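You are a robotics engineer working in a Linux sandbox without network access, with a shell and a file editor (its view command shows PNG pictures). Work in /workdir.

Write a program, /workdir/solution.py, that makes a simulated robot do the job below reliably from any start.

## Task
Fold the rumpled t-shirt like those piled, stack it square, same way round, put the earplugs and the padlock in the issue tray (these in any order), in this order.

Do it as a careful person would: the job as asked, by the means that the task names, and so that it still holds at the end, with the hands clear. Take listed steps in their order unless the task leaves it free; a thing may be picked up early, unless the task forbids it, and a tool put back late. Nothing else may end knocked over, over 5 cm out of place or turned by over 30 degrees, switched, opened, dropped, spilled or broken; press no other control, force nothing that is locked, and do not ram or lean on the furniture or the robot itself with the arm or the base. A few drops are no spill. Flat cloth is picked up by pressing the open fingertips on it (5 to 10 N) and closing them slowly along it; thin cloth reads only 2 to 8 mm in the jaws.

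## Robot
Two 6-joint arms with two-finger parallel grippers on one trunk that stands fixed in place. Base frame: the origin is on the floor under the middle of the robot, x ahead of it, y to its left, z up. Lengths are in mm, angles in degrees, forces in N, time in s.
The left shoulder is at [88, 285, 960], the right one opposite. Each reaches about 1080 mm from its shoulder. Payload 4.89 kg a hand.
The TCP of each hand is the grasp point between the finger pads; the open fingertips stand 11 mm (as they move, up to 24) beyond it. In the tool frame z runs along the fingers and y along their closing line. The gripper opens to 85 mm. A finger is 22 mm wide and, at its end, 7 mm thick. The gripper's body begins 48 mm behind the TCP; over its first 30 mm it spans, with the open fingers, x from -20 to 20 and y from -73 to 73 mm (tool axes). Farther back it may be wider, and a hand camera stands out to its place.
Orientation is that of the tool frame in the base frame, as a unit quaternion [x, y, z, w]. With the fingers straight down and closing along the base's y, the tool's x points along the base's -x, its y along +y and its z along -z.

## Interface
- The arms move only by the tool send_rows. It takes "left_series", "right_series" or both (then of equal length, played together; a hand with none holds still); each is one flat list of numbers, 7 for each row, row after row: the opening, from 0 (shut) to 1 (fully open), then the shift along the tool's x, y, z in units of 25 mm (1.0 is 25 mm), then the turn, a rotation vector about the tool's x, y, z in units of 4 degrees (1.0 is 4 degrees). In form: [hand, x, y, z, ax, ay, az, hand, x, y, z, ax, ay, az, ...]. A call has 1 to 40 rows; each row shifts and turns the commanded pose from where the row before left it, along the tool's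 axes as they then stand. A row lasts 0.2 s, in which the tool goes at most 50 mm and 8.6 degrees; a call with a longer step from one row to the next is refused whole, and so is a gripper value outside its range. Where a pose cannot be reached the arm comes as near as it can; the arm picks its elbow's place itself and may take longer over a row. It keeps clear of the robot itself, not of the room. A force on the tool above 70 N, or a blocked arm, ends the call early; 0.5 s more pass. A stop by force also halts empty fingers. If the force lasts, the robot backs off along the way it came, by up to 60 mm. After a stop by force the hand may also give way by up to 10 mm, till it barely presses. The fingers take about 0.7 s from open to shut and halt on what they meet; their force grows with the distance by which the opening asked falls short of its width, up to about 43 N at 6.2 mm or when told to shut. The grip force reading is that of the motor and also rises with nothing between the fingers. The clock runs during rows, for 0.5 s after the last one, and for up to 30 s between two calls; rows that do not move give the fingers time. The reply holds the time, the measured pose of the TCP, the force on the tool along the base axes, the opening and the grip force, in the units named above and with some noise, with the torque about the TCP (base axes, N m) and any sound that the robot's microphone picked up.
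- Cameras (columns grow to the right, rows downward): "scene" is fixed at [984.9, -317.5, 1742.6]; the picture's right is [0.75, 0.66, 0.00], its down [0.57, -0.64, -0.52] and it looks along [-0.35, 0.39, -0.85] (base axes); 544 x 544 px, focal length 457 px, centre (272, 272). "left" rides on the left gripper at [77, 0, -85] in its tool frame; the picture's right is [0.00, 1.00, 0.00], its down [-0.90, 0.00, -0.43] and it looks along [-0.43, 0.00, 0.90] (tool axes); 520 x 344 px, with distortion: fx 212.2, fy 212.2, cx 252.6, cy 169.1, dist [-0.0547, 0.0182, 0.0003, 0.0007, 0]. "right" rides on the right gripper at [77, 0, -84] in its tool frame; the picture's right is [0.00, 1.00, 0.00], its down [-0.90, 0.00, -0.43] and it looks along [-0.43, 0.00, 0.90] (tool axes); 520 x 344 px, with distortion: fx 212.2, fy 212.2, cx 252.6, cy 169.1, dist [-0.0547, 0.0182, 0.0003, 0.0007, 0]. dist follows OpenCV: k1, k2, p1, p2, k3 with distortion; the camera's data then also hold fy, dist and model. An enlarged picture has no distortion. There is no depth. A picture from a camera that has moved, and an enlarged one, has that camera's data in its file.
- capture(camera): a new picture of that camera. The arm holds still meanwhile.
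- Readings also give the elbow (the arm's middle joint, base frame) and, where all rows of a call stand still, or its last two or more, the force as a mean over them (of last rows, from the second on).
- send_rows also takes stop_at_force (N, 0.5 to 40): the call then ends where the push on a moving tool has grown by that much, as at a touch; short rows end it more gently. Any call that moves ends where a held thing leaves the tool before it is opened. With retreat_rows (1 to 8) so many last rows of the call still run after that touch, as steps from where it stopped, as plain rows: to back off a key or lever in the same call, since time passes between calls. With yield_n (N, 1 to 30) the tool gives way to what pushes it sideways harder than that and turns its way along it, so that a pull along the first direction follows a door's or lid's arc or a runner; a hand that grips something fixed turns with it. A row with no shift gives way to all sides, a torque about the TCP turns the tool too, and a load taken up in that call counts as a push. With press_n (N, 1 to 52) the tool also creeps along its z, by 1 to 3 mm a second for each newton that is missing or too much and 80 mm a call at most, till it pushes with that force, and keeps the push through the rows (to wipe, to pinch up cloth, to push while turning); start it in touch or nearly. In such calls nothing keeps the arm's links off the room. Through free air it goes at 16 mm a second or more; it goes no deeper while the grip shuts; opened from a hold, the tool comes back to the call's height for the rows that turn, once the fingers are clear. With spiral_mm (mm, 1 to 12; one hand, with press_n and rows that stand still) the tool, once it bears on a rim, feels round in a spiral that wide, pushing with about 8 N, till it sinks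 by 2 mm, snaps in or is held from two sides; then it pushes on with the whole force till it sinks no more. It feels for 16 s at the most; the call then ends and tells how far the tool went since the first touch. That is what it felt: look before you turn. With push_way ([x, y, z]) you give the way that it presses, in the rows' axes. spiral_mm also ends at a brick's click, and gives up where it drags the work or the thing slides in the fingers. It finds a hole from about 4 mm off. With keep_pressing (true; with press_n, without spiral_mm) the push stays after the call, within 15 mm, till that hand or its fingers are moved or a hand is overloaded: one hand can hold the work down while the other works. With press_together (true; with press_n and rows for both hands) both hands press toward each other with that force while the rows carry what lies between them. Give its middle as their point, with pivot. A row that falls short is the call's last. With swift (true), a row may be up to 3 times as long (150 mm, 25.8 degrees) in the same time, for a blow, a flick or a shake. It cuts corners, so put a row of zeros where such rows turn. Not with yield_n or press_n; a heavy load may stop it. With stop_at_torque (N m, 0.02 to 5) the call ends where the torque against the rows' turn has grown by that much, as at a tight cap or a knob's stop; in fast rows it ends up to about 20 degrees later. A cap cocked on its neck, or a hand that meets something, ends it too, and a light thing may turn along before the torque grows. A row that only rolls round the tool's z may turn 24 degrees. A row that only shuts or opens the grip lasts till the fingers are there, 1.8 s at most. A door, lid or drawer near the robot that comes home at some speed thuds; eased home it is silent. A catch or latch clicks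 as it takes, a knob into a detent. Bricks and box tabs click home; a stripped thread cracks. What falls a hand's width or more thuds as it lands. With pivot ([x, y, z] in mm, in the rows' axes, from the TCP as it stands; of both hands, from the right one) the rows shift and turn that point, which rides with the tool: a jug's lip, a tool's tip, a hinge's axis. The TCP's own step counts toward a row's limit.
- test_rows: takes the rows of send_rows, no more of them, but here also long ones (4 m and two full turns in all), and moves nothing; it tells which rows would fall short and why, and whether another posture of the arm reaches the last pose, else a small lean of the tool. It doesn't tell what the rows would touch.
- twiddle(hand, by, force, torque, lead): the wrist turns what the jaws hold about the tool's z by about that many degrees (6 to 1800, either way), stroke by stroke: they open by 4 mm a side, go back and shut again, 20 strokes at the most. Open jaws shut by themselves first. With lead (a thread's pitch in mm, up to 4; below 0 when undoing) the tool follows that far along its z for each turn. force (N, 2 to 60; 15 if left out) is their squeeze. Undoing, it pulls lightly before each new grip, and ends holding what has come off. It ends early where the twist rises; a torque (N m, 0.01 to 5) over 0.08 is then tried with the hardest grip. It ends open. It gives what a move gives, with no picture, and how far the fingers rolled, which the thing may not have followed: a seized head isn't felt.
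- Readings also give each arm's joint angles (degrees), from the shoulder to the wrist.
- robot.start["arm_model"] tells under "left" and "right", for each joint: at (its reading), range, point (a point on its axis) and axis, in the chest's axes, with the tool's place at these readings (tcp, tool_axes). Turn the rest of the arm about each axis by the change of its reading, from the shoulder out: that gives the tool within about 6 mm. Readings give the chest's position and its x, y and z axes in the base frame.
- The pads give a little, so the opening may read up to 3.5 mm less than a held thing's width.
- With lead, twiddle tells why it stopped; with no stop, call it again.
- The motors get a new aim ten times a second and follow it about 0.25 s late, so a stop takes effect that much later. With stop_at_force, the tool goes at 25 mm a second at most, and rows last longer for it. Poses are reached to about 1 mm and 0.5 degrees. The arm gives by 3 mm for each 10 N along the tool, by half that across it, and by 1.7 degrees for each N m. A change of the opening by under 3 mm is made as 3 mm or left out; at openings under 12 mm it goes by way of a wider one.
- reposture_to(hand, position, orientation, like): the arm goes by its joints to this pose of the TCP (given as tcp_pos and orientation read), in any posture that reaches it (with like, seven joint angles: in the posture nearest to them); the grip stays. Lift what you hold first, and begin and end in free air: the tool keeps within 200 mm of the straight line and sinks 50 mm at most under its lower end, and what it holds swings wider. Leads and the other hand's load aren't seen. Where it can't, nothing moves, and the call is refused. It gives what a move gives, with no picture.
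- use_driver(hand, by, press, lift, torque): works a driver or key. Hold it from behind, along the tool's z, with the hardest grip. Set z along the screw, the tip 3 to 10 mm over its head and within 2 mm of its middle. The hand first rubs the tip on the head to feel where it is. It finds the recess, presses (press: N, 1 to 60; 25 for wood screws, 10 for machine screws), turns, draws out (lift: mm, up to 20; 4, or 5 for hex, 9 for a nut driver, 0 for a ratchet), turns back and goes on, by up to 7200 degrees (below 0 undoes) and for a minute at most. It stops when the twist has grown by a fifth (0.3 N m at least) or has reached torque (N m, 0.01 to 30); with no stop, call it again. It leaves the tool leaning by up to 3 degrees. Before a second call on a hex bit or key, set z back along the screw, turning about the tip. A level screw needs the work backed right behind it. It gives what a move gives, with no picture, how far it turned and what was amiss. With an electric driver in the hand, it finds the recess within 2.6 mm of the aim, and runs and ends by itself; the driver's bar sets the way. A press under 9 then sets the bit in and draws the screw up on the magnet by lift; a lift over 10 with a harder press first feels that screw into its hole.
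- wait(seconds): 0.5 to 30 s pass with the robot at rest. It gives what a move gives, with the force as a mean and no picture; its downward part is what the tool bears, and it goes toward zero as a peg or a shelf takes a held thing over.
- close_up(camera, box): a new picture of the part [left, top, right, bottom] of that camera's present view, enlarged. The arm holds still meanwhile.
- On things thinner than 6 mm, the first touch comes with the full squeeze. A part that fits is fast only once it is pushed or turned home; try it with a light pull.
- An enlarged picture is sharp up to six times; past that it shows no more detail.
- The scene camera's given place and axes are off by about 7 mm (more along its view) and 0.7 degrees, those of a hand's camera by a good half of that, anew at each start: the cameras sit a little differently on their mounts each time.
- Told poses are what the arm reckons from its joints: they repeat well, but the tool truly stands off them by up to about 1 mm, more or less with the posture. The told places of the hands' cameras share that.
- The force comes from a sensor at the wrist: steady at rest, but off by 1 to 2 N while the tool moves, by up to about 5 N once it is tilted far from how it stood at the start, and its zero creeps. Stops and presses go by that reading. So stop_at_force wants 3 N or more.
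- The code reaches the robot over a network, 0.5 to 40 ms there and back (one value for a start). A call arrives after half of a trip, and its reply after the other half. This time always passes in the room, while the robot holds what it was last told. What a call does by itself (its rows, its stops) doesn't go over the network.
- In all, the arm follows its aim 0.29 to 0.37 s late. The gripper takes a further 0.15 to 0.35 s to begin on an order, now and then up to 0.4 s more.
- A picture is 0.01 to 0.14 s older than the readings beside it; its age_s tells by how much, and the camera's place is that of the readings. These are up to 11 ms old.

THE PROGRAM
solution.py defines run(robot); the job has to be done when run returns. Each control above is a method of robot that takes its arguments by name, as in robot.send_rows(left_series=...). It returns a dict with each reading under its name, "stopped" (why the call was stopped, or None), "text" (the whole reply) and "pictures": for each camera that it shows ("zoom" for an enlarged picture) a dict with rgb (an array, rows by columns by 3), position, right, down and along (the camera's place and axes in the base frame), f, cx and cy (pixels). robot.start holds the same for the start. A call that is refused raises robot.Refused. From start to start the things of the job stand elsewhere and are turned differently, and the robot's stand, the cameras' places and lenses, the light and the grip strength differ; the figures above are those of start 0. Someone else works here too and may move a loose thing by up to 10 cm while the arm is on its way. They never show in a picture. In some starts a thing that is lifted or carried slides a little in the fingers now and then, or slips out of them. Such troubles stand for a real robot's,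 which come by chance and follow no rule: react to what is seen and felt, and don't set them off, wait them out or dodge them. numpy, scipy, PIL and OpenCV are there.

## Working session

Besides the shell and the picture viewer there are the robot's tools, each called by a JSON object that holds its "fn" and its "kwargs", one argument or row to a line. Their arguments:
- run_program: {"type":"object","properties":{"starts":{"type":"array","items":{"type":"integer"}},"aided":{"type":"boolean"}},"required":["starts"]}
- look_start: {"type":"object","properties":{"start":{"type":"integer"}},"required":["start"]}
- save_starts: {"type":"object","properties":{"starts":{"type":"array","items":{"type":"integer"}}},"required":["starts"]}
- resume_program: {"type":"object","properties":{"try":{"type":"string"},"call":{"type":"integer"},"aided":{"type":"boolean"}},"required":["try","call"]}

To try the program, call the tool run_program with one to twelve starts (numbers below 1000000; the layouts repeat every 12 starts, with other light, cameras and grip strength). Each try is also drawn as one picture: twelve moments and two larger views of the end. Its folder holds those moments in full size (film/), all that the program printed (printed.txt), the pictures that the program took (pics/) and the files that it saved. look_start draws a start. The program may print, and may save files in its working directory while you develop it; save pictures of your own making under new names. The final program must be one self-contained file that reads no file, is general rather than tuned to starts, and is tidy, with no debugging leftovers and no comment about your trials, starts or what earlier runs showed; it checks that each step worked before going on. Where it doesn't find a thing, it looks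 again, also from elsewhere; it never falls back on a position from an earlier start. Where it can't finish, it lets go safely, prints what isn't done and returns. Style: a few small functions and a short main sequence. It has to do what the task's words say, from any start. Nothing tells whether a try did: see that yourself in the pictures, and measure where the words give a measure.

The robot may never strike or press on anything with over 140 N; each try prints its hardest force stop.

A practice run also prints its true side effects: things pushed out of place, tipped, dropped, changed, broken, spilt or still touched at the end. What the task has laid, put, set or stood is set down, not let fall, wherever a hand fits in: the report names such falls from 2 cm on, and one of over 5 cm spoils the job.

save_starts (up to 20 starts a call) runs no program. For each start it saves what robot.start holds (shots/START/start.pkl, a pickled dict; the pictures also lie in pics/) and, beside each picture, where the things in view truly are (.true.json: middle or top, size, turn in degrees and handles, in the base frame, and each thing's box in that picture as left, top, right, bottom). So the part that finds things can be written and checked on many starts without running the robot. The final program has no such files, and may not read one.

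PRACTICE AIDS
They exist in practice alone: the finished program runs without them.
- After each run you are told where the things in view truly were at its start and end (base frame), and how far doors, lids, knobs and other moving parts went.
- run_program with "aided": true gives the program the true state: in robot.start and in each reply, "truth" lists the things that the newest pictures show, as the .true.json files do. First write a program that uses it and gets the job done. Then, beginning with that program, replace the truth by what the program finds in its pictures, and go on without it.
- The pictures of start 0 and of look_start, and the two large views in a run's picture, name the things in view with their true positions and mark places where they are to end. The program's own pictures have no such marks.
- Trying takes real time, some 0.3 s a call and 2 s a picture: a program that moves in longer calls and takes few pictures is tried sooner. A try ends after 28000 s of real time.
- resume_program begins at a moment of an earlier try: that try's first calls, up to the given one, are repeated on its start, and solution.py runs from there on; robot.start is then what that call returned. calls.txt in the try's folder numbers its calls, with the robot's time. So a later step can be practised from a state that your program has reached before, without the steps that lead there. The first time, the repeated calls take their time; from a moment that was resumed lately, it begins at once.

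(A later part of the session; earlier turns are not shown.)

```bash
cd /workdir && cat src/e_shirt.py src/z_dev.py build.sh
```

```text
# ---------------------------------------------------------------- the shirt

CLOTH = TABLE + 4  # height of fingertips that rest on the cloth
COLLAR = 415  # y of the collar while the shirt is folded
INSET = 38  # of the two holds from the sides of the strip


def clear_table(bench):
    """Makes room for the spread shirt."""
    park_items(bench)
    if bench.tray.corners()[:, 1].min() < bench.hem + 660:
        slide_tray(bench, bench.tray._replace(centre=vec(bench.tray.centre[0], bench.hem + 755), yaw=0))
    too_far = bench.pile.corners()[:, 1].max() - max(bench.end + 235, bench.hem - 260)
    if too_far > 18:
        drag_pile(bench, bench.pile.centre - vec(0, too_far))


def pick_up(bench):
    """Takes the heap by a shoulder, then by the hem's corner on that side, and lets it hang between the hands."""
    arms = bench.arms
    heap = long_axis(bench.shirt(TABLE + 22, 330, -200))
    note(arms, f"heap {heap}")  #dev
    arms.pinch({"left": (heap.at(195, -70), heap.yaw, 0)}, 0.55, above=38)
    arms.go(35, left=[Pose(vec(heap.at(196, -84), TABLE + 147)), Pose(vec(heap.at(249, -119), TABLE + 260), aim(heap.yaw))])
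    arms.check_hold(["left"])
    corner = heap.at(113, 126)
    yaw = heading("right", corner)
    arms.go(right=Pose(vec(corner + vec(20, -20), TABLE + 160), aim(yaw)))
    cloth = coloured(mosaic([arms.capture("right")], TABLE + 3), "orange")
    points = GRID[ndimage.binary_opening(cloth, iterations=2) & (np.linalg.norm(GRID - corner, axis=2) < 120)]
    if not len(points):
        raise Failed("the hem's corner cannot be seen")
    corner = points[np.argmax(points @ way(heap.yaw + 50))]
    note(arms, f"corner ({corner} local {heap.local(corner)})"); truth('lifted')  #dev
    arms.pinch({"right": (heap._replace(centre=corner).at(-12, -21), yaw, 0)}, 0.45)
    arms.shift(35, right=vec(0, 0, 100))
    line = Box(heap.at(-100, -25), heap.yaw + 10, 0, 0)
    arms.go(40, 6, **{hand: Pose(vec(line.at(258 * side), TABLE + 600), aim(line.yaw - 90, 45)) for hand, side in SIDES.items()})
    return arms.stretch()


def spread(bench):
    """Lays the shirt face up, collar to the left, its near side hanging over the table's edge."""
    arms, span = bench.arms, pick_up(bench)
    snap(arms); truth('hang')  #dev
    path = [(1000, 590, 60, 0), (1045, 505, 60, 0), (min(940, bench.front + 320), 420, 50, 0),
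            (bench.front - 20, 105, 30, 0), (bench.front - 65, 70, 25, 0), (bench.front - 65, -15, 25, 15)]
    arms.go(32, 5, **{hand: [Pose(vec(x, y - slack * SIDES[hand], TABLE + z), aim(0, tilt)) for x, z, tilt, slack in path]
                      for hand, y in zip(HANDS, (bench.hem + span, bench.hem))})
    note(arms, "laid")  #dev
    arms.check_hold()
    arms.release(rise=140)


def unroll_shoulders(bench):
    """Where the shoulders lie rolled under, draws the shirt toward its hem, which rolls them out."""
    for enough in (645, variant(615, 615, 615, 640), 590):
        mask = bench.shirt(right=-230)
        snap(bench.arms); truth('laid')  #dev
        seam, along = far_edge(mask, Y[mask].min() + 60, Y[mask].max() - 290)
        hem, top = ends(mask, seam + 190 * way(angle(along) + 90), along)
        note(bench.arms, f"length ({size(top - hem):.0f} {hem} {top})")  #dev
        if size(top - hem) > enough:
            return
        room, pull = Y[mask].min() - bench.pile.corners()[:, 1].max() - 15, 2 * (675 - size(top - hem))
        back = vec(0, min(pull - room, 130) if room < 70 else 0)
        if back.any():
            bench.arms.drag({"left": top - 45 * along, "right": hem + 130 * along + vec(60, 0)}, back, TABLE + 15, 5)
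        bench.arms.drag({"left": top + back - 190 * along, "right": hem + back + 75 * along + vec(60, 0)},
                        vec(0, -min(pull, room + back[1])), TABLE + 5, 5)
    raise Failed("the shoulders stay rolled under")


def pinch_line(bench, mask, point, direction, slide=0):
    """Pinches the cloth at both ends of a line that runs to the left; returns the two places."""
    low, high = ends(mask, point, direction)
    places = {"left": high - 24 * direction, "right": low + 24 * direction}
    note(bench.arms, f"line ({high} {low} {size(high - low):.0f})")  #dev
    bench.arms.pinch({hand: (place, angle(direction), 0) for hand, place in places.items()}, slide=slide * way(angle(direction) - 90))
    return places


def tuck_far_side(bench):
    """Hangs the shirt from its far fold line and lays it again, so that the far side ends underneath."""
    arms, mask = bench.arms, bench.shirt(left=280, right=-230)
    snap(arms); truth('spread')  #dev
    hem, top = Y[mask].min(), Y[mask].max()
    hem_corner, armpit = (X[mask & (Y > y) & (Y < y + 50)].max() for y in (hem + 30, top - 330))
    low, high = vec(hem_corner - 114, hem + 30), vec(max(X[mask].max() - 236, armpit - 149) - (hem_corner - armpit) / 2, top - 30)
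    seam, along = far_edge(mask, Y[mask].min() + 60, Y[mask].max() - 290)  #dev
    note(arms, f"seam ({seam} {angle(along):.1f}) tip {X[mask].max()} armpit {armpit} corner {hem_corner}")  #dev
    places = pinch_line(bench, mask, low, way(angle(high - low)))
    ys = {"left": COLLAR, "right": COLLAR + 20 - size(places["left"] - places["right"])}
    arms.go(35, 6, **{hand: [Pose(arms.at(hand) + vec(0, 0, 60)), Pose(vec(bench.front - 70, y, TABLE + 460), aim(90))] for hand, y in ys.items()})
    ys["right"] = ys["left"] - arms.stretch()
    snap(arms); truth('hang2')  #dev
    path = [(-70, 260), (30, 110), (200, 60), (302, 36)]
    arms.go(30, 3, **{hand: [Pose(vec(bench.front + x, y, TABLE + z)) for x, z in path] for hand, y in ys.items()})
    note(arms, "laid2")  #dev
    arms.check_hold()
    arms.release()


def carry(arms, places, direction, path, turns={}):
    """Moves both holds along a path of (mm along the direction, height)."""
    arms.go(25, 3, True, **{hand: [Pose(vec(places[hand] + mm * direction, CLOTH + height), turns.get(hand)) for mm, height in path] for hand in HANDS})
    note(arms, "carried")  #dev
    arms.check_hold()


def tuck_near_side(bench):
    """Draws the near side up onto the table and lays its fold line back over it."""
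    arms, mask = bench.arms, bench.shirt()
    snap(arms); truth('fold1')  #dev
    fold, along = far_edge(mask, Y[mask].min() + 60, Y[mask].max() - 80)
    note(arms, f"far fold ({fold} {angle(along):.1f})")  #dev
    away = way(angle(along) - 90)
    places = pinch_line(bench, mask, fold - 283 * away, along, 18)
    carry(arms, places, away, [(50, 53), (202, 196)])
    gain = arms.stretch() - size(places["left"] - places["right"])
    places = {hand: place + SIDES[hand] * gain / 2 * along for hand, place in places.items()}
    carry(arms, places, away, [(30, 43), (-4, 14), (6, 9)])
    arms.release()


def pinch_across(arms, strip, along, far_hand, slide=0):
    """Pinches the strip inside both of its sides, so far along from its middle; returns the two places."""
    places = {hand: strip.at(along, (strip.width / 2 - INSET) * (-1 if hand == far_hand else 1)) for hand in HANDS}
    arms.pinch({hand: (places[hand], strip.yaw - 90 - 20 * SIDES[hand], 30 * (hand != far_hand)) for hand in HANDS},
               slide=slide * way(strip.yaw), above=42, again=1)
    return places


def tuck_lower_half(bench):
    """Lifts the strip at its cross fold and lays it back over the lower half."""
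    arms, mask = bench.arms, bench.shirt(TABLE + 8)
    snap(arms); truth('fold2')  #dev
    strip = bench.strip = strip_of(mask)
    note(arms, f"strip {strip}")  #dev
    global INSET; INSET = variant(38, 30, by=3)  #dev
    places = pinch_across(arms, strip, strip.length / 2 - 370, "left", 18)
    height = variant(120, 120, 100)
    turns = {"right": tilting(20, strip.yaw) * aim(strip.yaw - 70, 30)}
    carry(arms, places, way(strip.yaw), [(50, 53), (height, height), (280, height)], turns)
    snap(arms); truth('hang3')  #dev
    carry(arms, places, way(strip.yaw), [(0.6 * height, height), (10, 45), (-40, 18)])
    arms.release()


def stack(bench):
    """Brings the pile up to the folded shirt, turned the same way, and draws the shirt onto it."""
    arms, mask = bench.arms, bench.shirt(TABLE + 12, 330, -100)
    snap(arms, 'left', (60, 0, 400, 300)); snap(arms); truth('packet')  #dev
    packet = spanning(mask, bench.strip)
    note(arms, f"packet {packet}")  #dev
    drag_pile(bench, vec(bench.front + 295, Y[mask].min() - 100 - bench.pile.width / 2))
    truth('staged', 'pile', 'pile0')  #dev
    turn_pile(bench, packet._replace(centre=packet.at(-packet.length / 2 - 26 - bench.pile.length / 2)))
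    pile = bench.see_pile(packet.local(GRID)[..., 0] < -packet.length / 2 - 5)
    truth('turned', 'pile', 'pile0')  #dev
    inside = 18
    places = pinch_across(arms, packet, inside - packet.length / 2, "right")
    half = size(places["left"] - places["right"]) / 2 + 2
    start = packet._replace(centre=(places["left"] + places["right"]) / 2)
    path = [(start, -10, 58), (pile, pile.length / 2 - 60, 72), (pile, 65 - pile.length / 2, 72), (pile, inside - 3 - pile.length / 2, PILE_HEIGHT + 20)]
    turns = {"left": tilting(20, -90) * aim(pile.yaw - 110, 30), "right": aim(pile.yaw - 70)}
    arms.go(18, 3, True, **{hand: [Pose(vec(box.at(along, side * half), CLOTH + height), turns[hand]) for box, along, height in path]
                      for hand, side in SIDES.items()})
    note(arms, "slid")  #dev
    arms.check_hold()
    arms.release()
    bench.see_pile()
    bench.pile = pile
    snap(arms, 'right', (90, 0, 430, 344)); truth('stacked', 'shirt', 'pile', 'pile0')  #dev


def return_pile(bench):
    """Turns the pile back as near its place as both hands reach and pushes it the rest of the way."""
    home = bench.pile_home._replace(centre=np.maximum(bench.pile_home.centre, (bench.front + 290, -np.inf)))
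    if abs(bench.pile.yaw - home.yaw) > 20:
        turn_pile(bench, home._replace(centre=np.minimum(home.at(0, max(0, -250 - home.centre[1])), (965, np.inf))))
    push_pile(bench, home.centre)
    snap(bench.arms, 'right', (90, 0, 430, 344)); truth('home', 'shirt', 'pile', 'pile0')  #dev


def run(robot):
    arms = Arms(robot)
    bench = Bench(arms)
    note(arms, f"bench ({bench.front} {bench.end} {bench.hem}) {bench.pile}")  #dev
    folding = (clear_table, spread, unroll_shoulders, tuck_far_side, tuck_near_side, tuck_lower_half, park_items, stack)
    for steps in (folding, (return_pile,), (fill_tray,)):
        try:
            for step in steps:
                note(arms, f"== ({step.__name__})")  #dev
                tried(1, step, bench)
        except Failed as trouble:
            print(f"Not done: {step.__name__.replace('_', ' ')}: {trouble}")
            return  #dev
    arms.look()
import time, traceback
T0=time.time(); THINGS={}; CALLS=[0]
np.set_printoptions(precision=0,suppress=True,linewidth=200)
def log(*a):
    with open('log.txt','a') as f: print(*a,file=f)
def note_reply(rep,options={}):
    CALLS[0]+=1
    for t in rep.get('truth') or []:
        if 'centre' not in t: continue
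        n=t['name']; THINGS['shirt' if 'rumpled' in n or 'own_corners' in t else ('pile' if t['centre'][2]>760 else 'pile0') if 'folded' in n else 'tray' if 'tray' in n else n]=t
    if rep.get('stopped') and 'as was asked' not in rep['stopped']: log('  stopped:',rep['stopped'][:160])
    extra=[l[:220] for l in rep.get('text','').split('\n') if l and not l.startswith(('left_','right_','chest','time','stopped','stops so far','truth')) and 'joints allow' not in l]
    if options is not None and extra and 'pictures' in rep and not rep['pictures'] and len(extra)<6: log('  text:',extra)
def note(arms,tag):
    L=arms.reply; i=lambda v:np.round(v).astype(int).tolist()
    import re
    tag=re.sub(r'(\d\.\d)\d+',r'\1',tag.replace('array','').replace('np.float64','').replace('Box',''))
    log(f"#{CALLS[0]} t={L['time']} w={time.time()-T0:.0f} {tag}",*([] if '(' in tag else [f"| {h[0]} {i(L[h+'_tcp_pos'])} F{i(L[h+'_contact_force'])} w{L[h+'_gripper_width']} g{L[h+'_gripper_force']}" for h in HANDS]))
def truth(tag,*names):
    i=lambda v:np.round(v).astype(int).tolist()
    for n in names or ('shirt',):
        t=THINGS.get(n)
        if t is None: continue
        if n=='shirt': log('   ',tag,'own',i(t['own_corners']),'neck',i(t['neck']),'open',t['lies_open'],'top',t['top_z'],*(['corners',i(t['corners'])] if tag in ('packet','stacked','home','end') else []))
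        else: log('   ',tag,n,i(t['centre']),t['yaw'])
def snap(arms,camera='scene',box=None):
    note_reply(arms.robot.close_up(camera=camera,box=[float(b) for b in box]) if box else arms.robot.capture(camera=camera),None)
CENT={0:(859,139),1:(867,0),2:(821,0),3:(771,103),4:(777,-17),5:(726,194),6:(846,115),7:(792,136),8:(728,80),9:(886,98),10:(855,205),11:(774,-9)}
LAYOUT=[0]
def variant(*options,by=1): return options[(LAYOUT[0]//by)%len(options)]
def skeleton(hand,p,R):
    s=1 if hand=='left' else -1; root=np.array([60,420*s,960.]); f=R.apply([0,0,1]); c=np.asarray(p,float)-242*f; w=c-root
    sw=np.arctan2(w[1],w[0])+s*np.arcsin(134/np.hypot(w[0],w[1])); n=np.array([-np.sin(sw),np.cos(sw),0]); u=np.array([np.cos(sw),np.sin(sw),0])
    l=np.cross(f,n); l/=np.linalg.norm(l); w2=c-100*l; w1=w2+s*127*n
    a,b=(w1-root)@u,(w1-root)[2]; d=min(np.hypot(a,b),816.9)
    t=np.arctan2(b,a)+np.arccos((425**2+d*d-392**2)/(2*425*d)); e=root+425*(np.cos(t)*u+[0,0,np.sin(t)])
    T=lambda *v:p+R.apply(v)
    return {'upper':(root-s*138*n,e-s*138*n,60),'elbow':(e-s*138*n,e+s*10*n,60),'fore':(e-s*7*n,w1,42),'w1':(w1+s*10*n,w2,42),'w2':(w2-50*l,c,42),'hand':(c-45*f,T(0,0,-100),42),
            'body':(T(0,-35,-70),T(0,35,-70),30),'fing':(T(0,0,-50),T(0,0,10),18),'cam':(T(40,0,-110),T(77,0,-90),22)},np.hypot(a,b)
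def clearance(pl,Rl,pr,Rr):
    A,_=skeleton('left',pl,Rl); B,_=skeleton('right',pr,Rr); t=np.linspace(0,1,25)[:,None]
    best=(1e9,'')
    for i,(a,b,r) in A.items():
        P=a+t*(b-a)
        for j,(c,d,q) in B.items():
            v=d-c; k=np.clip((P-c)@v/(v@v),0,1)[:,None]; m=np.linalg.norm(P-c-k*v,axis=1).min()-r-q
            if m<best[0]: best=(m,i+'/'+j)
    return best
_play=Arms.play
def play(self,paths,**o):
    n=max(map(len,paths.values())); P={h:paths.get(h) or [self.pose[h]]*n for h in HANDS}
    c=min((clearance(l.point,l.turn,r.point,r.turn)+(tuple(np.round(l.point)),tuple(np.round(r.point))) for l,r in list(zip(P['left'],P['right']))[::-2]))
    if c[0]<35: log(f'  CLOSE {c[0]:.0f} {c[1]}',np.array(c[2]),np.array(c[3]))
    return _play(self,paths,**o)
Arms.play=play
_run=run
def run(robot):
    note_reply(robot.start,None)
    if 'shirt' in THINGS: LAYOUT[0]=min(CENT,key=lambda k:np.hypot(*(np.array(CENT[k])-THINGS['shirt']['centre'][:2])))
    log('layout',LAYOUT[0])
    try: _run(robot)
    except Exception: log(traceback.format_exc()); print('error')
    truth('end',*THINGS)
#!/bin/bash
cd /workdir; for f in src/a_geo.py src/b_see.py src/c_move.py src/d_things.py src/e_shirt.py; do python3 -c "import sys;print(open('$f').read().strip()+'\n\n')"; done > /tmp/body.py
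if [ "$1" = final ]; then grep -v '#dev$' /tmp/body.py | python3 -c "import sys;print(sys.stdin.read().strip())" > solution.py; else cat /tmp/body.py $1 src/z_dev.py > solution.py; fi
python3 -m py_compile solution.py && wc -l solution.py
```

```bash
cd /workdir && python3 dev/nums.py 024; python3 dev/drift.py 024; grep -H CLOSE runs/024_start*/log.txt | cut -c1-160; sed -n '/== (stack)/,$p' runs/024_start93/log.txt | cut -c1-260
```

```text
84 len 547 | seam yaw 90.8 neck -261 H2 -3 line 644 | fold1 yaw 91.6 neck -128 H2 -101 | strip 675x292 top y 450 neck 7 z 763 | packet 367x292 neck 0 z 792 hem y 51,32
85 len 576 | seam yaw 92.4 neck -262 H2 -4 line 652 | fold1 yaw 90.9 neck -134 H2 -112 | strip 668x282 top y 438 neck 0 z 763 | packet 366x282 neck 7 z 786 hem y 61,49
86 len 559 | seam yaw 91.7 neck -251 H2 7 line 645 | fold1 yaw 89.7 neck -151 H2 -110 | strip 686x282 top y 449 neck -21 z 764 | packet 366x282 neck -24 z 789 hem y 24,35
87 len 575 | seam yaw 91.3 neck -257 H2 -2 line 650 | fold1 yaw 89.6 neck -151 H2 -109 | strip 682x286 top y 443 neck -19 z 767 | packet 370x286 neck -23 z 788 hem y 38,63
88 len 555 | seam yaw 90.0 neck -260 H2 4 line 638 | fold1 yaw 89.3 neck -129 H2 -111 | strip 670x286 top y 450 neck 6 z 762 | packet 358x286 neck 3 z 784 hem y 44,28
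89 len 581 | seam yaw 92.5 neck -274 H2 -2 line 646 | fold1 yaw 88.8 neck -147 H2 -81 | strip 673x282 top y 442 neck -12 z 764 | packet 363x282 neck -19 z 784 hem y 33,24
90 len 612 | seam yaw 95.7 neck -262 H2 -4 line 645 | fold1 yaw 91.8 neck -114 H2 -102 | strip 671x292 top y 429 neck 20 z 763 | packet 374x292 neck 25 z 789 hem y 72,64
91 len 549 | seam yaw 93.7 neck -279 H2 -9 line 652 | fold1 yaw 90.9 neck -142 H2 -107 | strip 663x280 top y 439 neck -7 z 775 | packet 358x280 neck -21 z 793 hem y 45,42
92 len 587 | seam yaw 91.8 neck -280 H2 -1 line 659 | fold1 yaw 91.3 neck -128 H2 -105 | strip 681x286 top y 417 neck 10 z 764 | packet 365x286 neck 6 z 789 hem y 33,33
93 len 545 | seam yaw 90.9 neck -276 H2 -2 line 629 | fold1 yaw 90.5 neck -137 H2 -106 | strip 670x282 top y 445 neck -4 z 774 | packet 377x282 neck 1 z 779 hem y 54,62
94 len 575 | seam yaw 91.1 neck -274 H2 3 line 625 | fold1 yaw 89.9 neck -129 H2 -113 | strip 668x288 top y 436 neck 5 z 764 | packet 368x288 neck 7 z 787 hem y 68,65
95 len 560 | seam yaw 95.3 neck -240 H2 -5 line 648 | fold1 yaw 89.6 neck -118 H2 -99 | strip 677x286 top y 441 neck 20 z 762 | packet 374x286 neck 25 z 783 hem y 55,49
84 strip [91.0, 675.0, 292.0] packet [789.0, 212.0, 91.0, 367.4, 292.0]
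   fold2   hem (-328  -70) (-324   60) sleeve ( 202  -49) ( 207   38) neck ( 332    7)
   hang3   hem (   6 -104) ( -18   39) sleeve ( 202  -49) ( 207   38) neck ( 332    7)
   packet  hem ( -31 -103) ( -53   39) sleeve ( 160  -49) ( 155   37) neck ( 275   -0) ( 251 -157) ( -82 -139) ( -61  118) ( 252  151)
       shut far ( -12  108) 768.0 F [0.0, 0.0, 7.0] w 3.5 5.4 near ( -16 -118) 769.0 F [0.0, -2.0, 8.0] w 7.4 7.7
       again far ( -12  107) 769.0 F [0.0, 0.0, 1.0] w 2.3 3.2 near ( -16 -119) 770.0 F [1.0, -1.0, 2.0] w 4.7 19.9
       carried far ( 248  107) 882.0 F [0.0, -1.0, -1.0] w 2.3 3.3 near ( 237 -119) 876.0 F [1.0, -1.0, -1.0] w 4.7 19.9
       carried far ( -72  106) 781.0 F [0.0, 1.0, 1.0] w 2.3 3.1 near ( -83 -119) 775.0 F [1.0, 1.0, 1.0] w 4.7 19.9
85 strip [89.9, 668.0, 282.0] packet [850.0, 199.0, 89.9, 366.0, 282.0]
   fold2   hem (-321  -57) (-336   42) sleeve ( 194  -65) ( 193   34) neck ( 322    0)
   hang3   hem (   4  -64) (  -9   42) sleeve ( 194  -65) ( 194   33) neck ( 322    0)
   packet  hem ( -27  -63) ( -39   42) sleeve ( 136  -60) ( 135   39) neck ( 265    7) ( 258 -135) ( -79 -137) ( -83  141) ( 242  151)
       shut far ( -16   99) 770.0 F [0.0, 1.0, 7.0] w 7.7 8.0 near ( -21 -112) 770.0 F [0.0, -2.0, 8.0] w 5.3 10.9
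       again far ( -16   98) 771.0 F [0.0, 0.0, 3.0] w 4.4 42.4 near ( -21 -113) 772.0 F [0.0, 0.0, 2.0] w 3.6 43.2
       carried far ( 246   98) 881.0 F [-1.0, -1.0, 1.0] w 4.1 42.7 near ( 234 -114) 877.0 F [0.0, 0.0, 1.0] w 3.6 42.5
       carried far ( -75   95) 780.0 F [0.0, 2.0, 3.0] w 4.1 43.0 near ( -86 -114) 775.0 F [0.0, 2.0, 2.0] w 3.6 43.1
86 strip [89.4, 685.7, 282.0] packet [789.0, 212.0, 89.4, 365.5, 282.0]
   fold2   hem (-345  -78) (-311   47) sleeve ( 221  -54) ( 192   34) neck ( 336  -21)
   hang3   hem ( -26 -100) ( -10   35) sleeve ( 222  -54) ( 193   33) neck ( 336  -21)
   packet  hem ( -54 -102) ( -42   33) sleeve ( 171  -52) ( 137   36) neck ( 278  -24) ( 263  140) ( 251 -145) ( -55 -162) ( -68  127)
       shut far (  -9  102) 768.0 F [1.0, 0.0, 7.0] w 2.1 31.2 near ( -11 -113) 770.0 F [-1.0, -4.0, 8.0] w 6.5 4.7
       again far (  -9  102) 768.0 F [0.0, 0.0, 7.0] w 2.1 30.9 near ( -11 -114) 771.0 F [0.0, -1.0, 0.0] w 4.0 10.9
       carried far ( 253  104) 861.0 F [0.0, 0.0, 0.0] w 2.1 30.9 near ( 244 -115) 856.0 F [-1.0, -3.0, -2.0] w 3.6 10.8
       carried far ( -66  102) 779.0 F [0.0, 0.0, 1.0] w 2.1 31.0 near ( -75 -113) 775.0 F [-1.0, 0.0, 0.0] w 4.0 11.0
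87 strip [89.3, 681.9, 286.0] packet [743.0, 203.0, 89.3, 370.5, 286.0]
   fold2   hem (-345  -80) (-315   49) sleeve ( 214  -52) ( 187   28) neck ( 332  -19)
   hang3   hem ( -12  -99) (   5   39) sleeve ( 214  -52) ( 187   28) neck ( 332  -19)
   packet  hem ( -47  -99) ( -21   37) sleeve ( 162  -51) ( 135   28) neck ( 275  -23) ( 262  138) ( 258 -138) ( -79 -137) ( -67  140)
       shut far ( -11  115) 768.0 F [-2.0, -1.0, 8.0] w 2.1 39.2 near ( -18 -123) 769.0 F [1.0, -2.0, 8.0] w 3.5 38.8
       carried far ( 250  114) 883.0 F [0.0, -1.0, 0.0] w 2.1 38.5 near ( 242 -123) 876.0 F [1.0, -1.0, -1.0] w 3.5 38.4
       carried far ( -69  113) 781.0 F [0.0, 1.0, 2.0] w 2.1 39.1 near ( -79 -123) 776.0 F [1.0, 1.0, 2.0] w 3.5 38.5
88 strip [88.8, 669.5, 286.0] packet [740.0, 212.0, 88.8, 358.5, 286.0]
   fold2   hem (-341  -82) (-335   44) sleeve ( 203  -63) ( 184   35) neck ( 324    6)
   hang3   hem (  -8 -116) ( -17   24) sleeve ( 204  -63) ( 185   35) neck ( 323    5)
   packet  hem ( -40 -118) ( -53   26) sleeve ( 144  -64) ( 127   34) neck ( 263    2) ( 245 -143) ( -84 -148) ( -73  134) ( 254  143)
       shut far ( -15  112) 769.0 F [1.0, 2.0, 7.0] w 3.5 3.8 near ( -21 -123) 770.0 F [-2.0, -1.0, 7.0] w 5.9 8.2
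       again far ( -16  112) 770.0 F [0.0, 0.0, 1.0] w 2.3 8.5 near ( -21 -124) 771.0 F [0.0, -2.0, 2.0] w 3.9 33.2
       carried far ( 244  112) 881.0 F [0.0, 0.0, -1.0] w 2.3 8.2 near ( 234 -125) 876.0 F [-1.0, -2.0, 0.0] w 3.9 32.8
       carried far ( -76  113) 780.0 F [0.0, 1.0, 1.0] w 2.3 8.1 near ( -86 -124) 777.0 F [-1.0, 0.0, 2.0] w 3.9 32.6
89 strip [88.4, 673.3, 282.0] packet [742.0, 203.0, 88.4, 363.3, 282.0]
   fold2   hem (-344  -76) (-338   76) sleeve ( 202  -51) ( 183   26) neck ( 326  -12)
   hang3   hem ( -22  -98) ( -26   62) sleeve ( 202  -51) ( 184   26) neck ( 325  -13)
   packet  hem ( -54 -101) ( -58   64) sleeve ( 145  -53) ( 128   24) neck ( 266  -18) ( 256 -138) ( -76 -151) ( -76  128) ( 249  132)
       shut far ( -16  114) 769.0 F [-1.0, 1.0, 7.0] w 2.8 14.1 near ( -19 -120) 770.0 F [2.0, -2.0, 8.0] w 6.3 7.8
       again far ( -15  114) 769.0 F [-1.0, 1.0, 7.0] w 2.8 13.9 near ( -19 -121) 771.0 F [2.0, -1.0, 2.0] w 4.9 32.7
       carried far ( 246  109) 861.0 F [0.0, -1.0, 0.0] w 2.4 13.2 near ( 237 -122) 856.0 F [2.0, -2.0, -1.0] w 4.5 32.2
       carried far ( -74  109) 779.0 F [-1.0, 2.0, 0.0] w 2.4 13.0 near ( -83 -122) 776.0 F [2.0, 0.0, 3.0] w 4.5 33.0
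90 strip [91.8, 670.8, 292.0] packet [771.0, 188.0, 91.8, 373.9, 292.0]
   fold2   hem (-327  -81) (-332   60) sleeve ( 205  -55) ( 210   23) neck ( 333   20)
   hang3   hem (  11  -92) (   0   55) sleeve ( 205  -55) ( 210   23) neck ( 333   20)
   packet  hem ( -18  -91) ( -31   56) sleeve ( 150  -50) ( 153   27) neck ( 275   25) ( 266  156) ( 254 -135) ( -82 -144) ( -90  150)
       shut far ( -17  106) 768.0 F [0.0, 0.0, 7.0] w 6.9 22.7 near ( -23 -118) 769.0 F [0.0, -2.0, 9.0] w 2.4 33.5
       carried far ( 246  108) 881.0 F [0.0, -1.0, -1.0] w 4.8 33.9 near ( 235 -121) 877.0 F [0.0, 1.0, 0.0] w 2.4 33.8
       carried far ( -73  107) 781.0 F [0.0, 1.0, 3.0] w 4.8 33.4 near ( -85 -119) 775.0 F [0.0, 2.0, 1.0] w 2.4 33.6
91 strip [92.4, 662.7, 280.0] packet [792.0, 203.0, 92.4, 358.3, 280.0]
   fold2   hem (-327 -117) (-332   34) sleeve ( 212  -45) ( 202   39) neck ( 322   -7)
   hang3   hem (  -7 -126) ( -11   30) sleeve ( 213  -45) ( 203   40) neck ( 323   -6)
   packet  hem ( -34 -129) ( -43   28) sleeve ( 151  -55) ( 145   31) neck ( 261  -21) ( 242  139) ( 239 -164) ( -86 -142) ( -84  128)
       shut far ( -20  101) 768.0 F [0.0, 0.0, 6.0] w 2.4 13.7 near ( -23 -109) 770.0 F [-2.0, 0.0, 8.0] w 4.1 38.7
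       carried far ( 243  101) 882.0 F [0.0, -1.0, 0.0] w 2.4 13.5 near ( 231 -112) 876.0 F [0.0, 0.0, -3.0] w 4.1 38.4
       carried far ( -77  100) 780.0 F [0.0, 0.0, 0.0] w 2.4 13.5 near ( -88 -113) 774.0 F [0.0, 2.0, 1.0] w 4.1 39.3
92 strip [92.3, 681.1, 286.0] packet [729.0, 176.0, 92.3, 365.1, 286.0]
   fold2   hem (-335  -83) (-328   52) sleeve ( 212  -47) ( 198   41) neck ( 324   10)
   hang3   hem ( -15 -108) ( -24   40) sleeve ( 213  -46) ( 198   40) neck ( 324   10)
   packet  hem ( -46 -108) ( -52   40) sleeve ( 151  -50) ( 137   37) neck ( 263    6) ( 247  155) ( 249 -138) ( -51 -169) ( -76  125)
       shut far ( -10  105) 767.0 F [1.0, -1.0, 7.0] w 2.9 5.9 near ( -15 -114) 770.0 F [-1.0, -2.0, 8.0] w 4.8 7.4
       again far ( -10  105) 768.0 F [0.0, -1.0, 1.0] w 2.3 6.4 near ( -15 -115) 771.0 F [0.0, -1.0, 2.0] w 4.4 13.3
       carried far ( 250  103) 863.0 F [-1.0, -3.0, -1.0] w 2.3 7.1 near ( 240 -116) 858.0 F [-1.0, -1.0, 1.0] w 4.0 12.6
       carried far ( -69  105) 781.0 F [-1.0, 0.0, 1.0] w 2.3 6.6 near ( -79 -115) 776.0 F [-1.0, 1.0, 3.0] w 4.4 13.7
93 strip [92.5, 670.5, 282.0] packet [846.0, 209.0, 92.5, 377.0, 282.0]
   fold2   hem (-328  -73) (-319   38) sleeve ( 222  -35) ( 204   39) neck ( 326   -4)
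   hang3   hem (   0  -72) (   6   44) sleeve ( 222  -35) ( 206   38) neck ( 326   -4)
   packet  hem ( -32  -70) ( -29   47) sleeve ( 170  -32) ( 150   41) neck ( 273    1) ( 253  144) ( 265 -132) ( -82 -146) ( -81  139)
       shut far ( -17  105) 770.0 F [1.0, -1.0, 7.0] w 6.0 8.6 near ( -20 -121) 771.0 F [-2.0, 0.0, 6.0] w 4.4 32.9
       again far ( -17  105) 770.0 F [-1.0, 1.0, 4.0] w 4.1 32.8 near ( -20 -121) 771.0 F [-2.0, 0.0, 6.0] w 4.4 32.7
       carried far ( 249  106) 880.0 F [0.0, 0.0, 0.0] w 4.1 32.9 near ( 235 -120) 876.0 F [-2.0, -2.0, 0.0] w 4.4 32.9
       carried far ( -72  104) 779.0 F [-1.0, 2.0, 3.0] w 4.1 32.2 near ( -85 -122) 776.0 F [-1.0, 0.0, 2.0] w 4.4 32.9
94 strip [90.1, 667.5, 288.0] packet [839.0, 196.0, 90.1, 368.1, 288.0]
   fold2   hem (-329  -85) (-323   42) sleeve ( 211  -60) ( 206   34) neck ( 330    5)
   hang3   hem (   2  -91) (   4   39) sleeve ( 211  -60) ( 207   34) neck ( 330    5)
   packet  hem ( -22  -91) ( -25   38) sleeve ( 154  -59) ( 147   35) neck ( 272    6) ( 262  152) ( 246 -147) ( -86 -144) ( -82  149)
       shut far ( -15  111) 770.0 F [-2.0, -2.0, 7.0] w 6.7 7.3 near ( -20 -123) 769.0 F [1.0, 1.0, 9.0] w 6.4 5.1
       again far ( -14  110) 772.0 F [-1.0, 0.0, 2.0] w 4.5 26.7 near ( -20 -124) 770.0 F [2.0, 0.0, 2.0] w 3.2 26.9
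       carried far ( 246  109) 880.0 F [-1.0, 0.0, 0.0] w 4.5 26.7 near ( 232 -124) 874.0 F [2.0, 0.0, 0.0] w 3.2 27.0
       carried far ( -72  106) 780.0 F [-1.0, 2.0, 3.0] w 4.5 26.6 near ( -88 -125) 775.0 F [3.0, 1.0, 0.0] w 3.2 27.3
95 strip [89.3, 677.3, 286.0] packet [740.0, 197.0, 89.3, 373.7, 286.0]
   fold2   hem (-324  -81) (-336   62) sleeve ( 199  -70) ( 212   35) neck ( 335   20)
   hang3   hem (  -1  -84) ( -13   63) sleeve ( 200  -70) ( 212   35) neck ( 334   20)
   packet  hem ( -38  -77) ( -42   66) sleeve ( 139  -68) ( 149   38) neck ( 272   26) ( 262  145) ( 261 -134) ( -79 -147) ( -83  144)
       shut far ( -13  114) 769.0 F [0.0, 0.0, 7.0] w 6.5 19.1 near ( -15 -123) 769.0 F [0.0, 0.0, 8.0] w 6.8 8.7
       again far ( -13  114) 769.0 F [0.0, 1.0, 7.0] w 6.5 19.2 near ( -15 -123) 770.0 F [1.0, 2.0, 2.0] w 4.3 32.2
       carried far ( 248  113) 863.0 F [-1.0, -1.0, 0.0] w 5.9 18.9 near ( 239 -122) 856.0 F [0.0, 2.0, -1.0] w 4.0 31.8
       carried far ( -71  112) 781.0 F [-1.0, 1.0, 2.0] w 6.5 19.3 near ( -82 -123) 776.0 F [0.0, 4.0, 2.0] w 4.0 31.6
runs/024_start85/log.txt:  CLOSE 27 w2/hand [948.  70. 748.] [737.  64. 801.]
runs/024_start85/log.txt:  CLOSE 21 body/w2 [738.  38. 775.] [944.  30. 748.]
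runs/024_start86/log.txt:  CLOSE 31 w2/hand [1008.  219. 1000.] [754. 140. 900.]
runs/024_start86/log.txt:  CLOSE 25 w2/hand [1008.  219. 1000.] [750. 144. 872.]
runs/024_start86/log.txt:  CLOSE 22 w2/hand [1008.  219. 1000.] [752. 145. 867.]
runs/024_start86/log.txt:  CLOSE 26 w2/hand [1006.  218. 1003.] [752. 140. 871.]
runs/024_start93/log.txt:  CLOSE 32 hand/w2 [ 709. -218.  773.] [1020. -204.  773.]
runs/024_start93/log.txt:  CLOSE 32 hand/w2 [ 699. -222.  773.] [1028. -200.  774.]
runs/024_start93/log.txt:  CLOSE 21 body/w2 [732.  37. 869.] [953.  39. 868.]
runs/024_start93/log.txt:  CLOSE 27 body/w2 [732.  37. 796.] [953.  39. 801.]
runs/024_start93/log.txt:  CLOSE 8 body/w2 [733.  38. 776.] [953.  39. 748.]
runs/024_start93/log.txt:  CLOSE 25 body/w2 [733.  38. 776.] [951.  39. 776.]
runs/024_start93/log.txt:  CLOSE 30 body/w2 [735.  37. 777.] [952.  38. 779.]
runs/024_start93/log.txt:  CLOSE 33 hand/w2 [ 713. -218.  773.] [1032. -210.  773.]
runs/024_start93/log.txt:  CLOSE 33 hand/w2 [ 713. -218.  773.] [1032. -210.  773.]
runs/024_start93/log.txt:  CLOSE 33 hand/w2 [ 719. -215.  773.] [1026. -212.  773.]
runs/024_start94/log.txt:  CLOSE 29 body/w2 [715.  34. 774.] [945.  27. 748.]
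#171 t=317.9 w=2201 == (stack)
    packet own [[781, 75, 741], [898, 83, 742], [811, 278, 741], [884, 262, 744]] neck [839, 383, 742] open 0.31 top 779.0 corners [[983, 369, 746], [707, 369, 758], [708, 22, 757], [992, 35, 758]]
#176 t=320.1 w=2204 packet (centre=([846., 209.]), yaw=92.5, length=(377.0), width=(282.0))
#179 t=323.3 w=2207 pile (centre=([ 979., -566.]), yaw=8.9, length=354.8, width=286.2)
#182 t=334.0 w=2228 dragged | l [690, 380, 1255] F[0, 0, 1] w85.2 g0.0 | r [926, -234, 787] F[-2, -7, 10] w86.0 g2.2
#185 t=338.1 w=2232 pile (centre=([ 974., -227.]), yaw=8.2, length=354.2, width=288.3)
    staged pile [973, -222, 767] -82.0
    staged pile0 [989, -218, 749] -84.0
#189 t=349.2 w=2239 squeezed | l [925, -78, 775] F[-1, 5, 0] w25.2 g0.0 | r [970, -385, 774] F[1, -6, -1] w25.2 g0.5
  CLOSE 32 hand/w2 [ 709. -218.  773.] [1020. -204.  773.]
#190 t=356.8 w=2250 turned | l [714, -225, 774] F[-5, 1, 0] w25.2 g0.3 | r [1012, -198, 776] F[3, -2, 2] w24.8 g0.1
  CLOSE 32 hand/w2 [ 699. -222.  773.] [1028. -200.  774.]
#194 t=362.3 w=2259 pile (centre=([ 872., -186.]), yaw=91.3, length=364.9, width=292.1)
    turned pile [861, -183, 769] 4.0
    turned pile0 [869, -164, 749] -2.0
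  CLOSE 21 body/w2 [732.  37. 869.] [953.  39. 868.]
  CLOSE 27 body/w2 [732.  37. 796.] [953.  39. 801.]
  CLOSE 8 body/w2 [733.  38. 776.] [953.  39. 748.]
#197 t=369.9 w=2326 touch | l [733, 38, 777] F[0, 1, 2] w42.3 g0.3 | r [951, 39, 776] F[-2, -2, 2] w42.3 g0.2
  CLOSE 25 body/w2 [733.  38. 776.] [951.  39. 776.]
#198 t=372.5 w=2369 shut | l [735, 37, 773] F[-2, 1, 5] w4.1 g33.1 | r [951, 39, 776] F[-4, -1, 5] w4.4 g32.8
  CLOSE 30 body/w2 [735.  37. 777.] [952.  38. 779.]
#199 t=379.0 w=2461 slid | l [752, -345, 817] F[1, 1, 0] w4.1 g32.6 | r [986, -350, 824] F[-2, 1, 1] w4.4 g33.0
#204 t=386.5 w=2499 pile (centre=([ 888., -188.]), yaw=90.0, length=398.0, width=330.0)
    stacked own [[796, -88, 788], [917, -94, 786], [844, -110, 784], [916, -131, 788]] neck [869, -8, 781] open 0.32 top 814.0 corners [[1017, -32, 774], [725, -28, 784], [732, -356, 795], [1015, -359, 804]]
    stacked pile [861, -183, 769] 4.0
    stacked pile0 [869, -164, 749] -2.0
#205 t=386.5 w=2500 == (return_pile)
  CLOSE 33 hand/w2 [ 713. -218.  773.] [1032. -210.  773.]
  CLOSE 33 hand/w2 [ 713. -218.  773.] [1032. -210.  773.]
#209 t=397.3 w=2557 squeezed | l [718, -217, 772] F[-6, 1, 0] w26.0 g0.1 | r [1025, -211, 775] F[4, -1, 2] w25.7 g0.0
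  CLOSE 33 hand/w2 [ 719. -215.  773.] [1026. -212.  773.]
#210 t=404.8 w=2678 turned | l [912, -102, 774] F[-1, 6, 0] w26.0 g0.3 | r [952, -409, 771] F[-1, -6, -1] w26.0 g0.2
#214 t=410.8 w=2705 pile (centre=([ 966., -277.]), yaw=15.6, length=400.0, width=332.0)
#216 t=417.7 w=2709 push touch | l [691, 380, 1252] F[0, -1, 1] w85.2 g0.0 | r [912, -84, 763] F[-1, 0, 1] w59.2 g0.6
#218 t=421.4 w=2736 pushed | l [691, 380, 1252] F[0, 0, 1] w85.2 g0.1 | r [954, -229, 768] F[-1, 3, 1] w59.7 g0.2
#222 t=426.5 w=2742 pile (centre=([1002., -407.]), yaw=17.8, length=413.1, width=331.4)
#224 t=433.5 w=2746 push touch | l [689, 380, 1256] F[0, 1, 0] w85.2 g0.1 | r [1064, -595, 777] F[-2, -2, 2] w59.7 g0.1
#227 t=437.6 w=2749 pile (centre=([1002., -406.]), yaw=18.1, length=413.7, width=331.5)
#229 t=444.6 w=2753 push touch | l [691, 380, 1256] F[0, 0, 0] w85.2 g0.1 | r [1063, -597, 777] F[-2, -2, 1] w59.7 g0.2
#232 t=448.7 w=2756 pile (centre=([1001., -407.]), yaw=17.9, length=412.7, width=330.5)
#234 t=455.9 w=2760 push touch | l [691, 380, 1256] F[0, 0, 1] w85.2 g0.0 | r [1062, -597, 777] F[-2, -2, 1] w59.7 g0.1
#237 t=459.9 w=2763 pile (centre=([1001., -406.]), yaw=17.8, length=413.2, width=331.5)
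#239 t=466.9 w=2766 push touch | l [689, 380, 1256] F[0, 0, 1] w85.2 g0.1 | r [1061, -596, 777] F[-2, -1, 1] w58.8 g0.2
#242 t=471.1 w=2770 pile (centre=([1002., -406.]), yaw=18.1, length=413.8, width=330.9)
#244 t=478.1 w=2773 push touch | l [689, 380, 1254] F[0, 0, 1] w85.2 g0.0 | r [1064, -595, 777] F[-2, -1, 1] w58.8 g0.3
#244 t=478.1 w=2773 FAILED return_pile: the pile does not go back to its place | l [689, 380, 1254] F[0, 0, 1] w85.2 g0.0 | r [1064, -595, 777] F[-2, -1, 1] w58.8 g0.3
    end own [[1076, -342, 788], [1083, -462, 786], [1059, -391, 784], [1047, -465, 789]] neck [1163, -407, 781] open 0.3 top 808.0 corners [[1130, -264, 780], [795, -309, 788], [838, -584, 758], [1186, -477, 765]]
    end earplugs [710, -479, 751] -180.0
    end padlock [692, -554, 750] 89.0
    end pile [1019, -369, 769] -72.0
    end pile0 [1035, -367, 749] -75.0
    end tray [895, 595, 757] -90.0
```

```bash
cd /workdir && python3 dev/fin.py 024 stacked 4
```

```text
84 top 814.0 open 0.31 neck [167.  -9.] corners [[142, 165], [134, -165], [-174, -138], [-166, 121]] hem [[115, -91], [129, 59]] low slab [17.  2.] -3.0
85 top 820.0 open 0.3 neck [165.  25.] corners [[138, 167], [159, -116], [-151, -137], [-184, 132]] hem [[110, -49], [107, 59]] low slab [17. 12.] -7.0
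86 top 818.0 open 0.3 neck [168. -29.] corners [[154, 138], [135, -154], [-171, -145], [-178, 123]] hem [[120, -96], [117, 43]] low slab [18.  4.] -4.0
87 top 812.0 open 0.31 neck [174. -22.] corners [[157, 145], [157, -136], [-169, -145], [-164, 140]] hem [[114, -90], [124, 51]] low slab [20.  3.] -4.0
88 top 823.0 open 0.29 neck [168.  24.] corners [[141, 161], [132, -158], [-152, -133], [-167, 131]] hem [[130, -94], [140, 51]] low slab [19.  4.] -3.0
89 top 819.0 open 0.31 neck [169. -30.] corners [[148, 136], [149, -149], [-178, -139], [-166, 129]] hem [[106, -96], [126, 64]] low slab [17.  4.] -3.0
90 top 814.0 open 0.33 neck [175.  27.] corners [[160, 162], [151, -140], [-175, -147], [-190, 148]] hem [[89, -83], [95, 69]] low slab [15.  1.] -4.0
91 top 818.0 open 0.28 neck [164.   6.] corners [[126, 167], [145, -134], [-154, -136], [-182, 120]] hem [[125, -100], [115, 59]] low slab [14.  1.] -5.0
92 top 816.0 open 0.31 neck [157.  -4.] corners [[145, 154], [128, -157], [-178, -139], [-176, 126]] hem [[120, -98], [135, 55]] low slab [15. -1.] -4.0
93 top 814.0 open 0.32 neck [174.  20.] corners [[140, 166], [164, -125], [-164, -141], [-186, 141]] hem [[99, -58], [85, 62]] low slab [18.  9.] -6.0
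94 top 814.0 open 0.32 neck [173.   1.] corners [[163, 148], [143, -153], [-174, -146], [-168, 142]] hem [[98, -98], [109, 41]] low slab [23.  7.] -5.0
95 top 813.0 open 0.32 neck [172.  22.] corners [[159, 153], [147, -144], [-185, -138], [-179, 151]] hem [[87, -74], [101, 67]] low slab [18.  4.] -3.0
```

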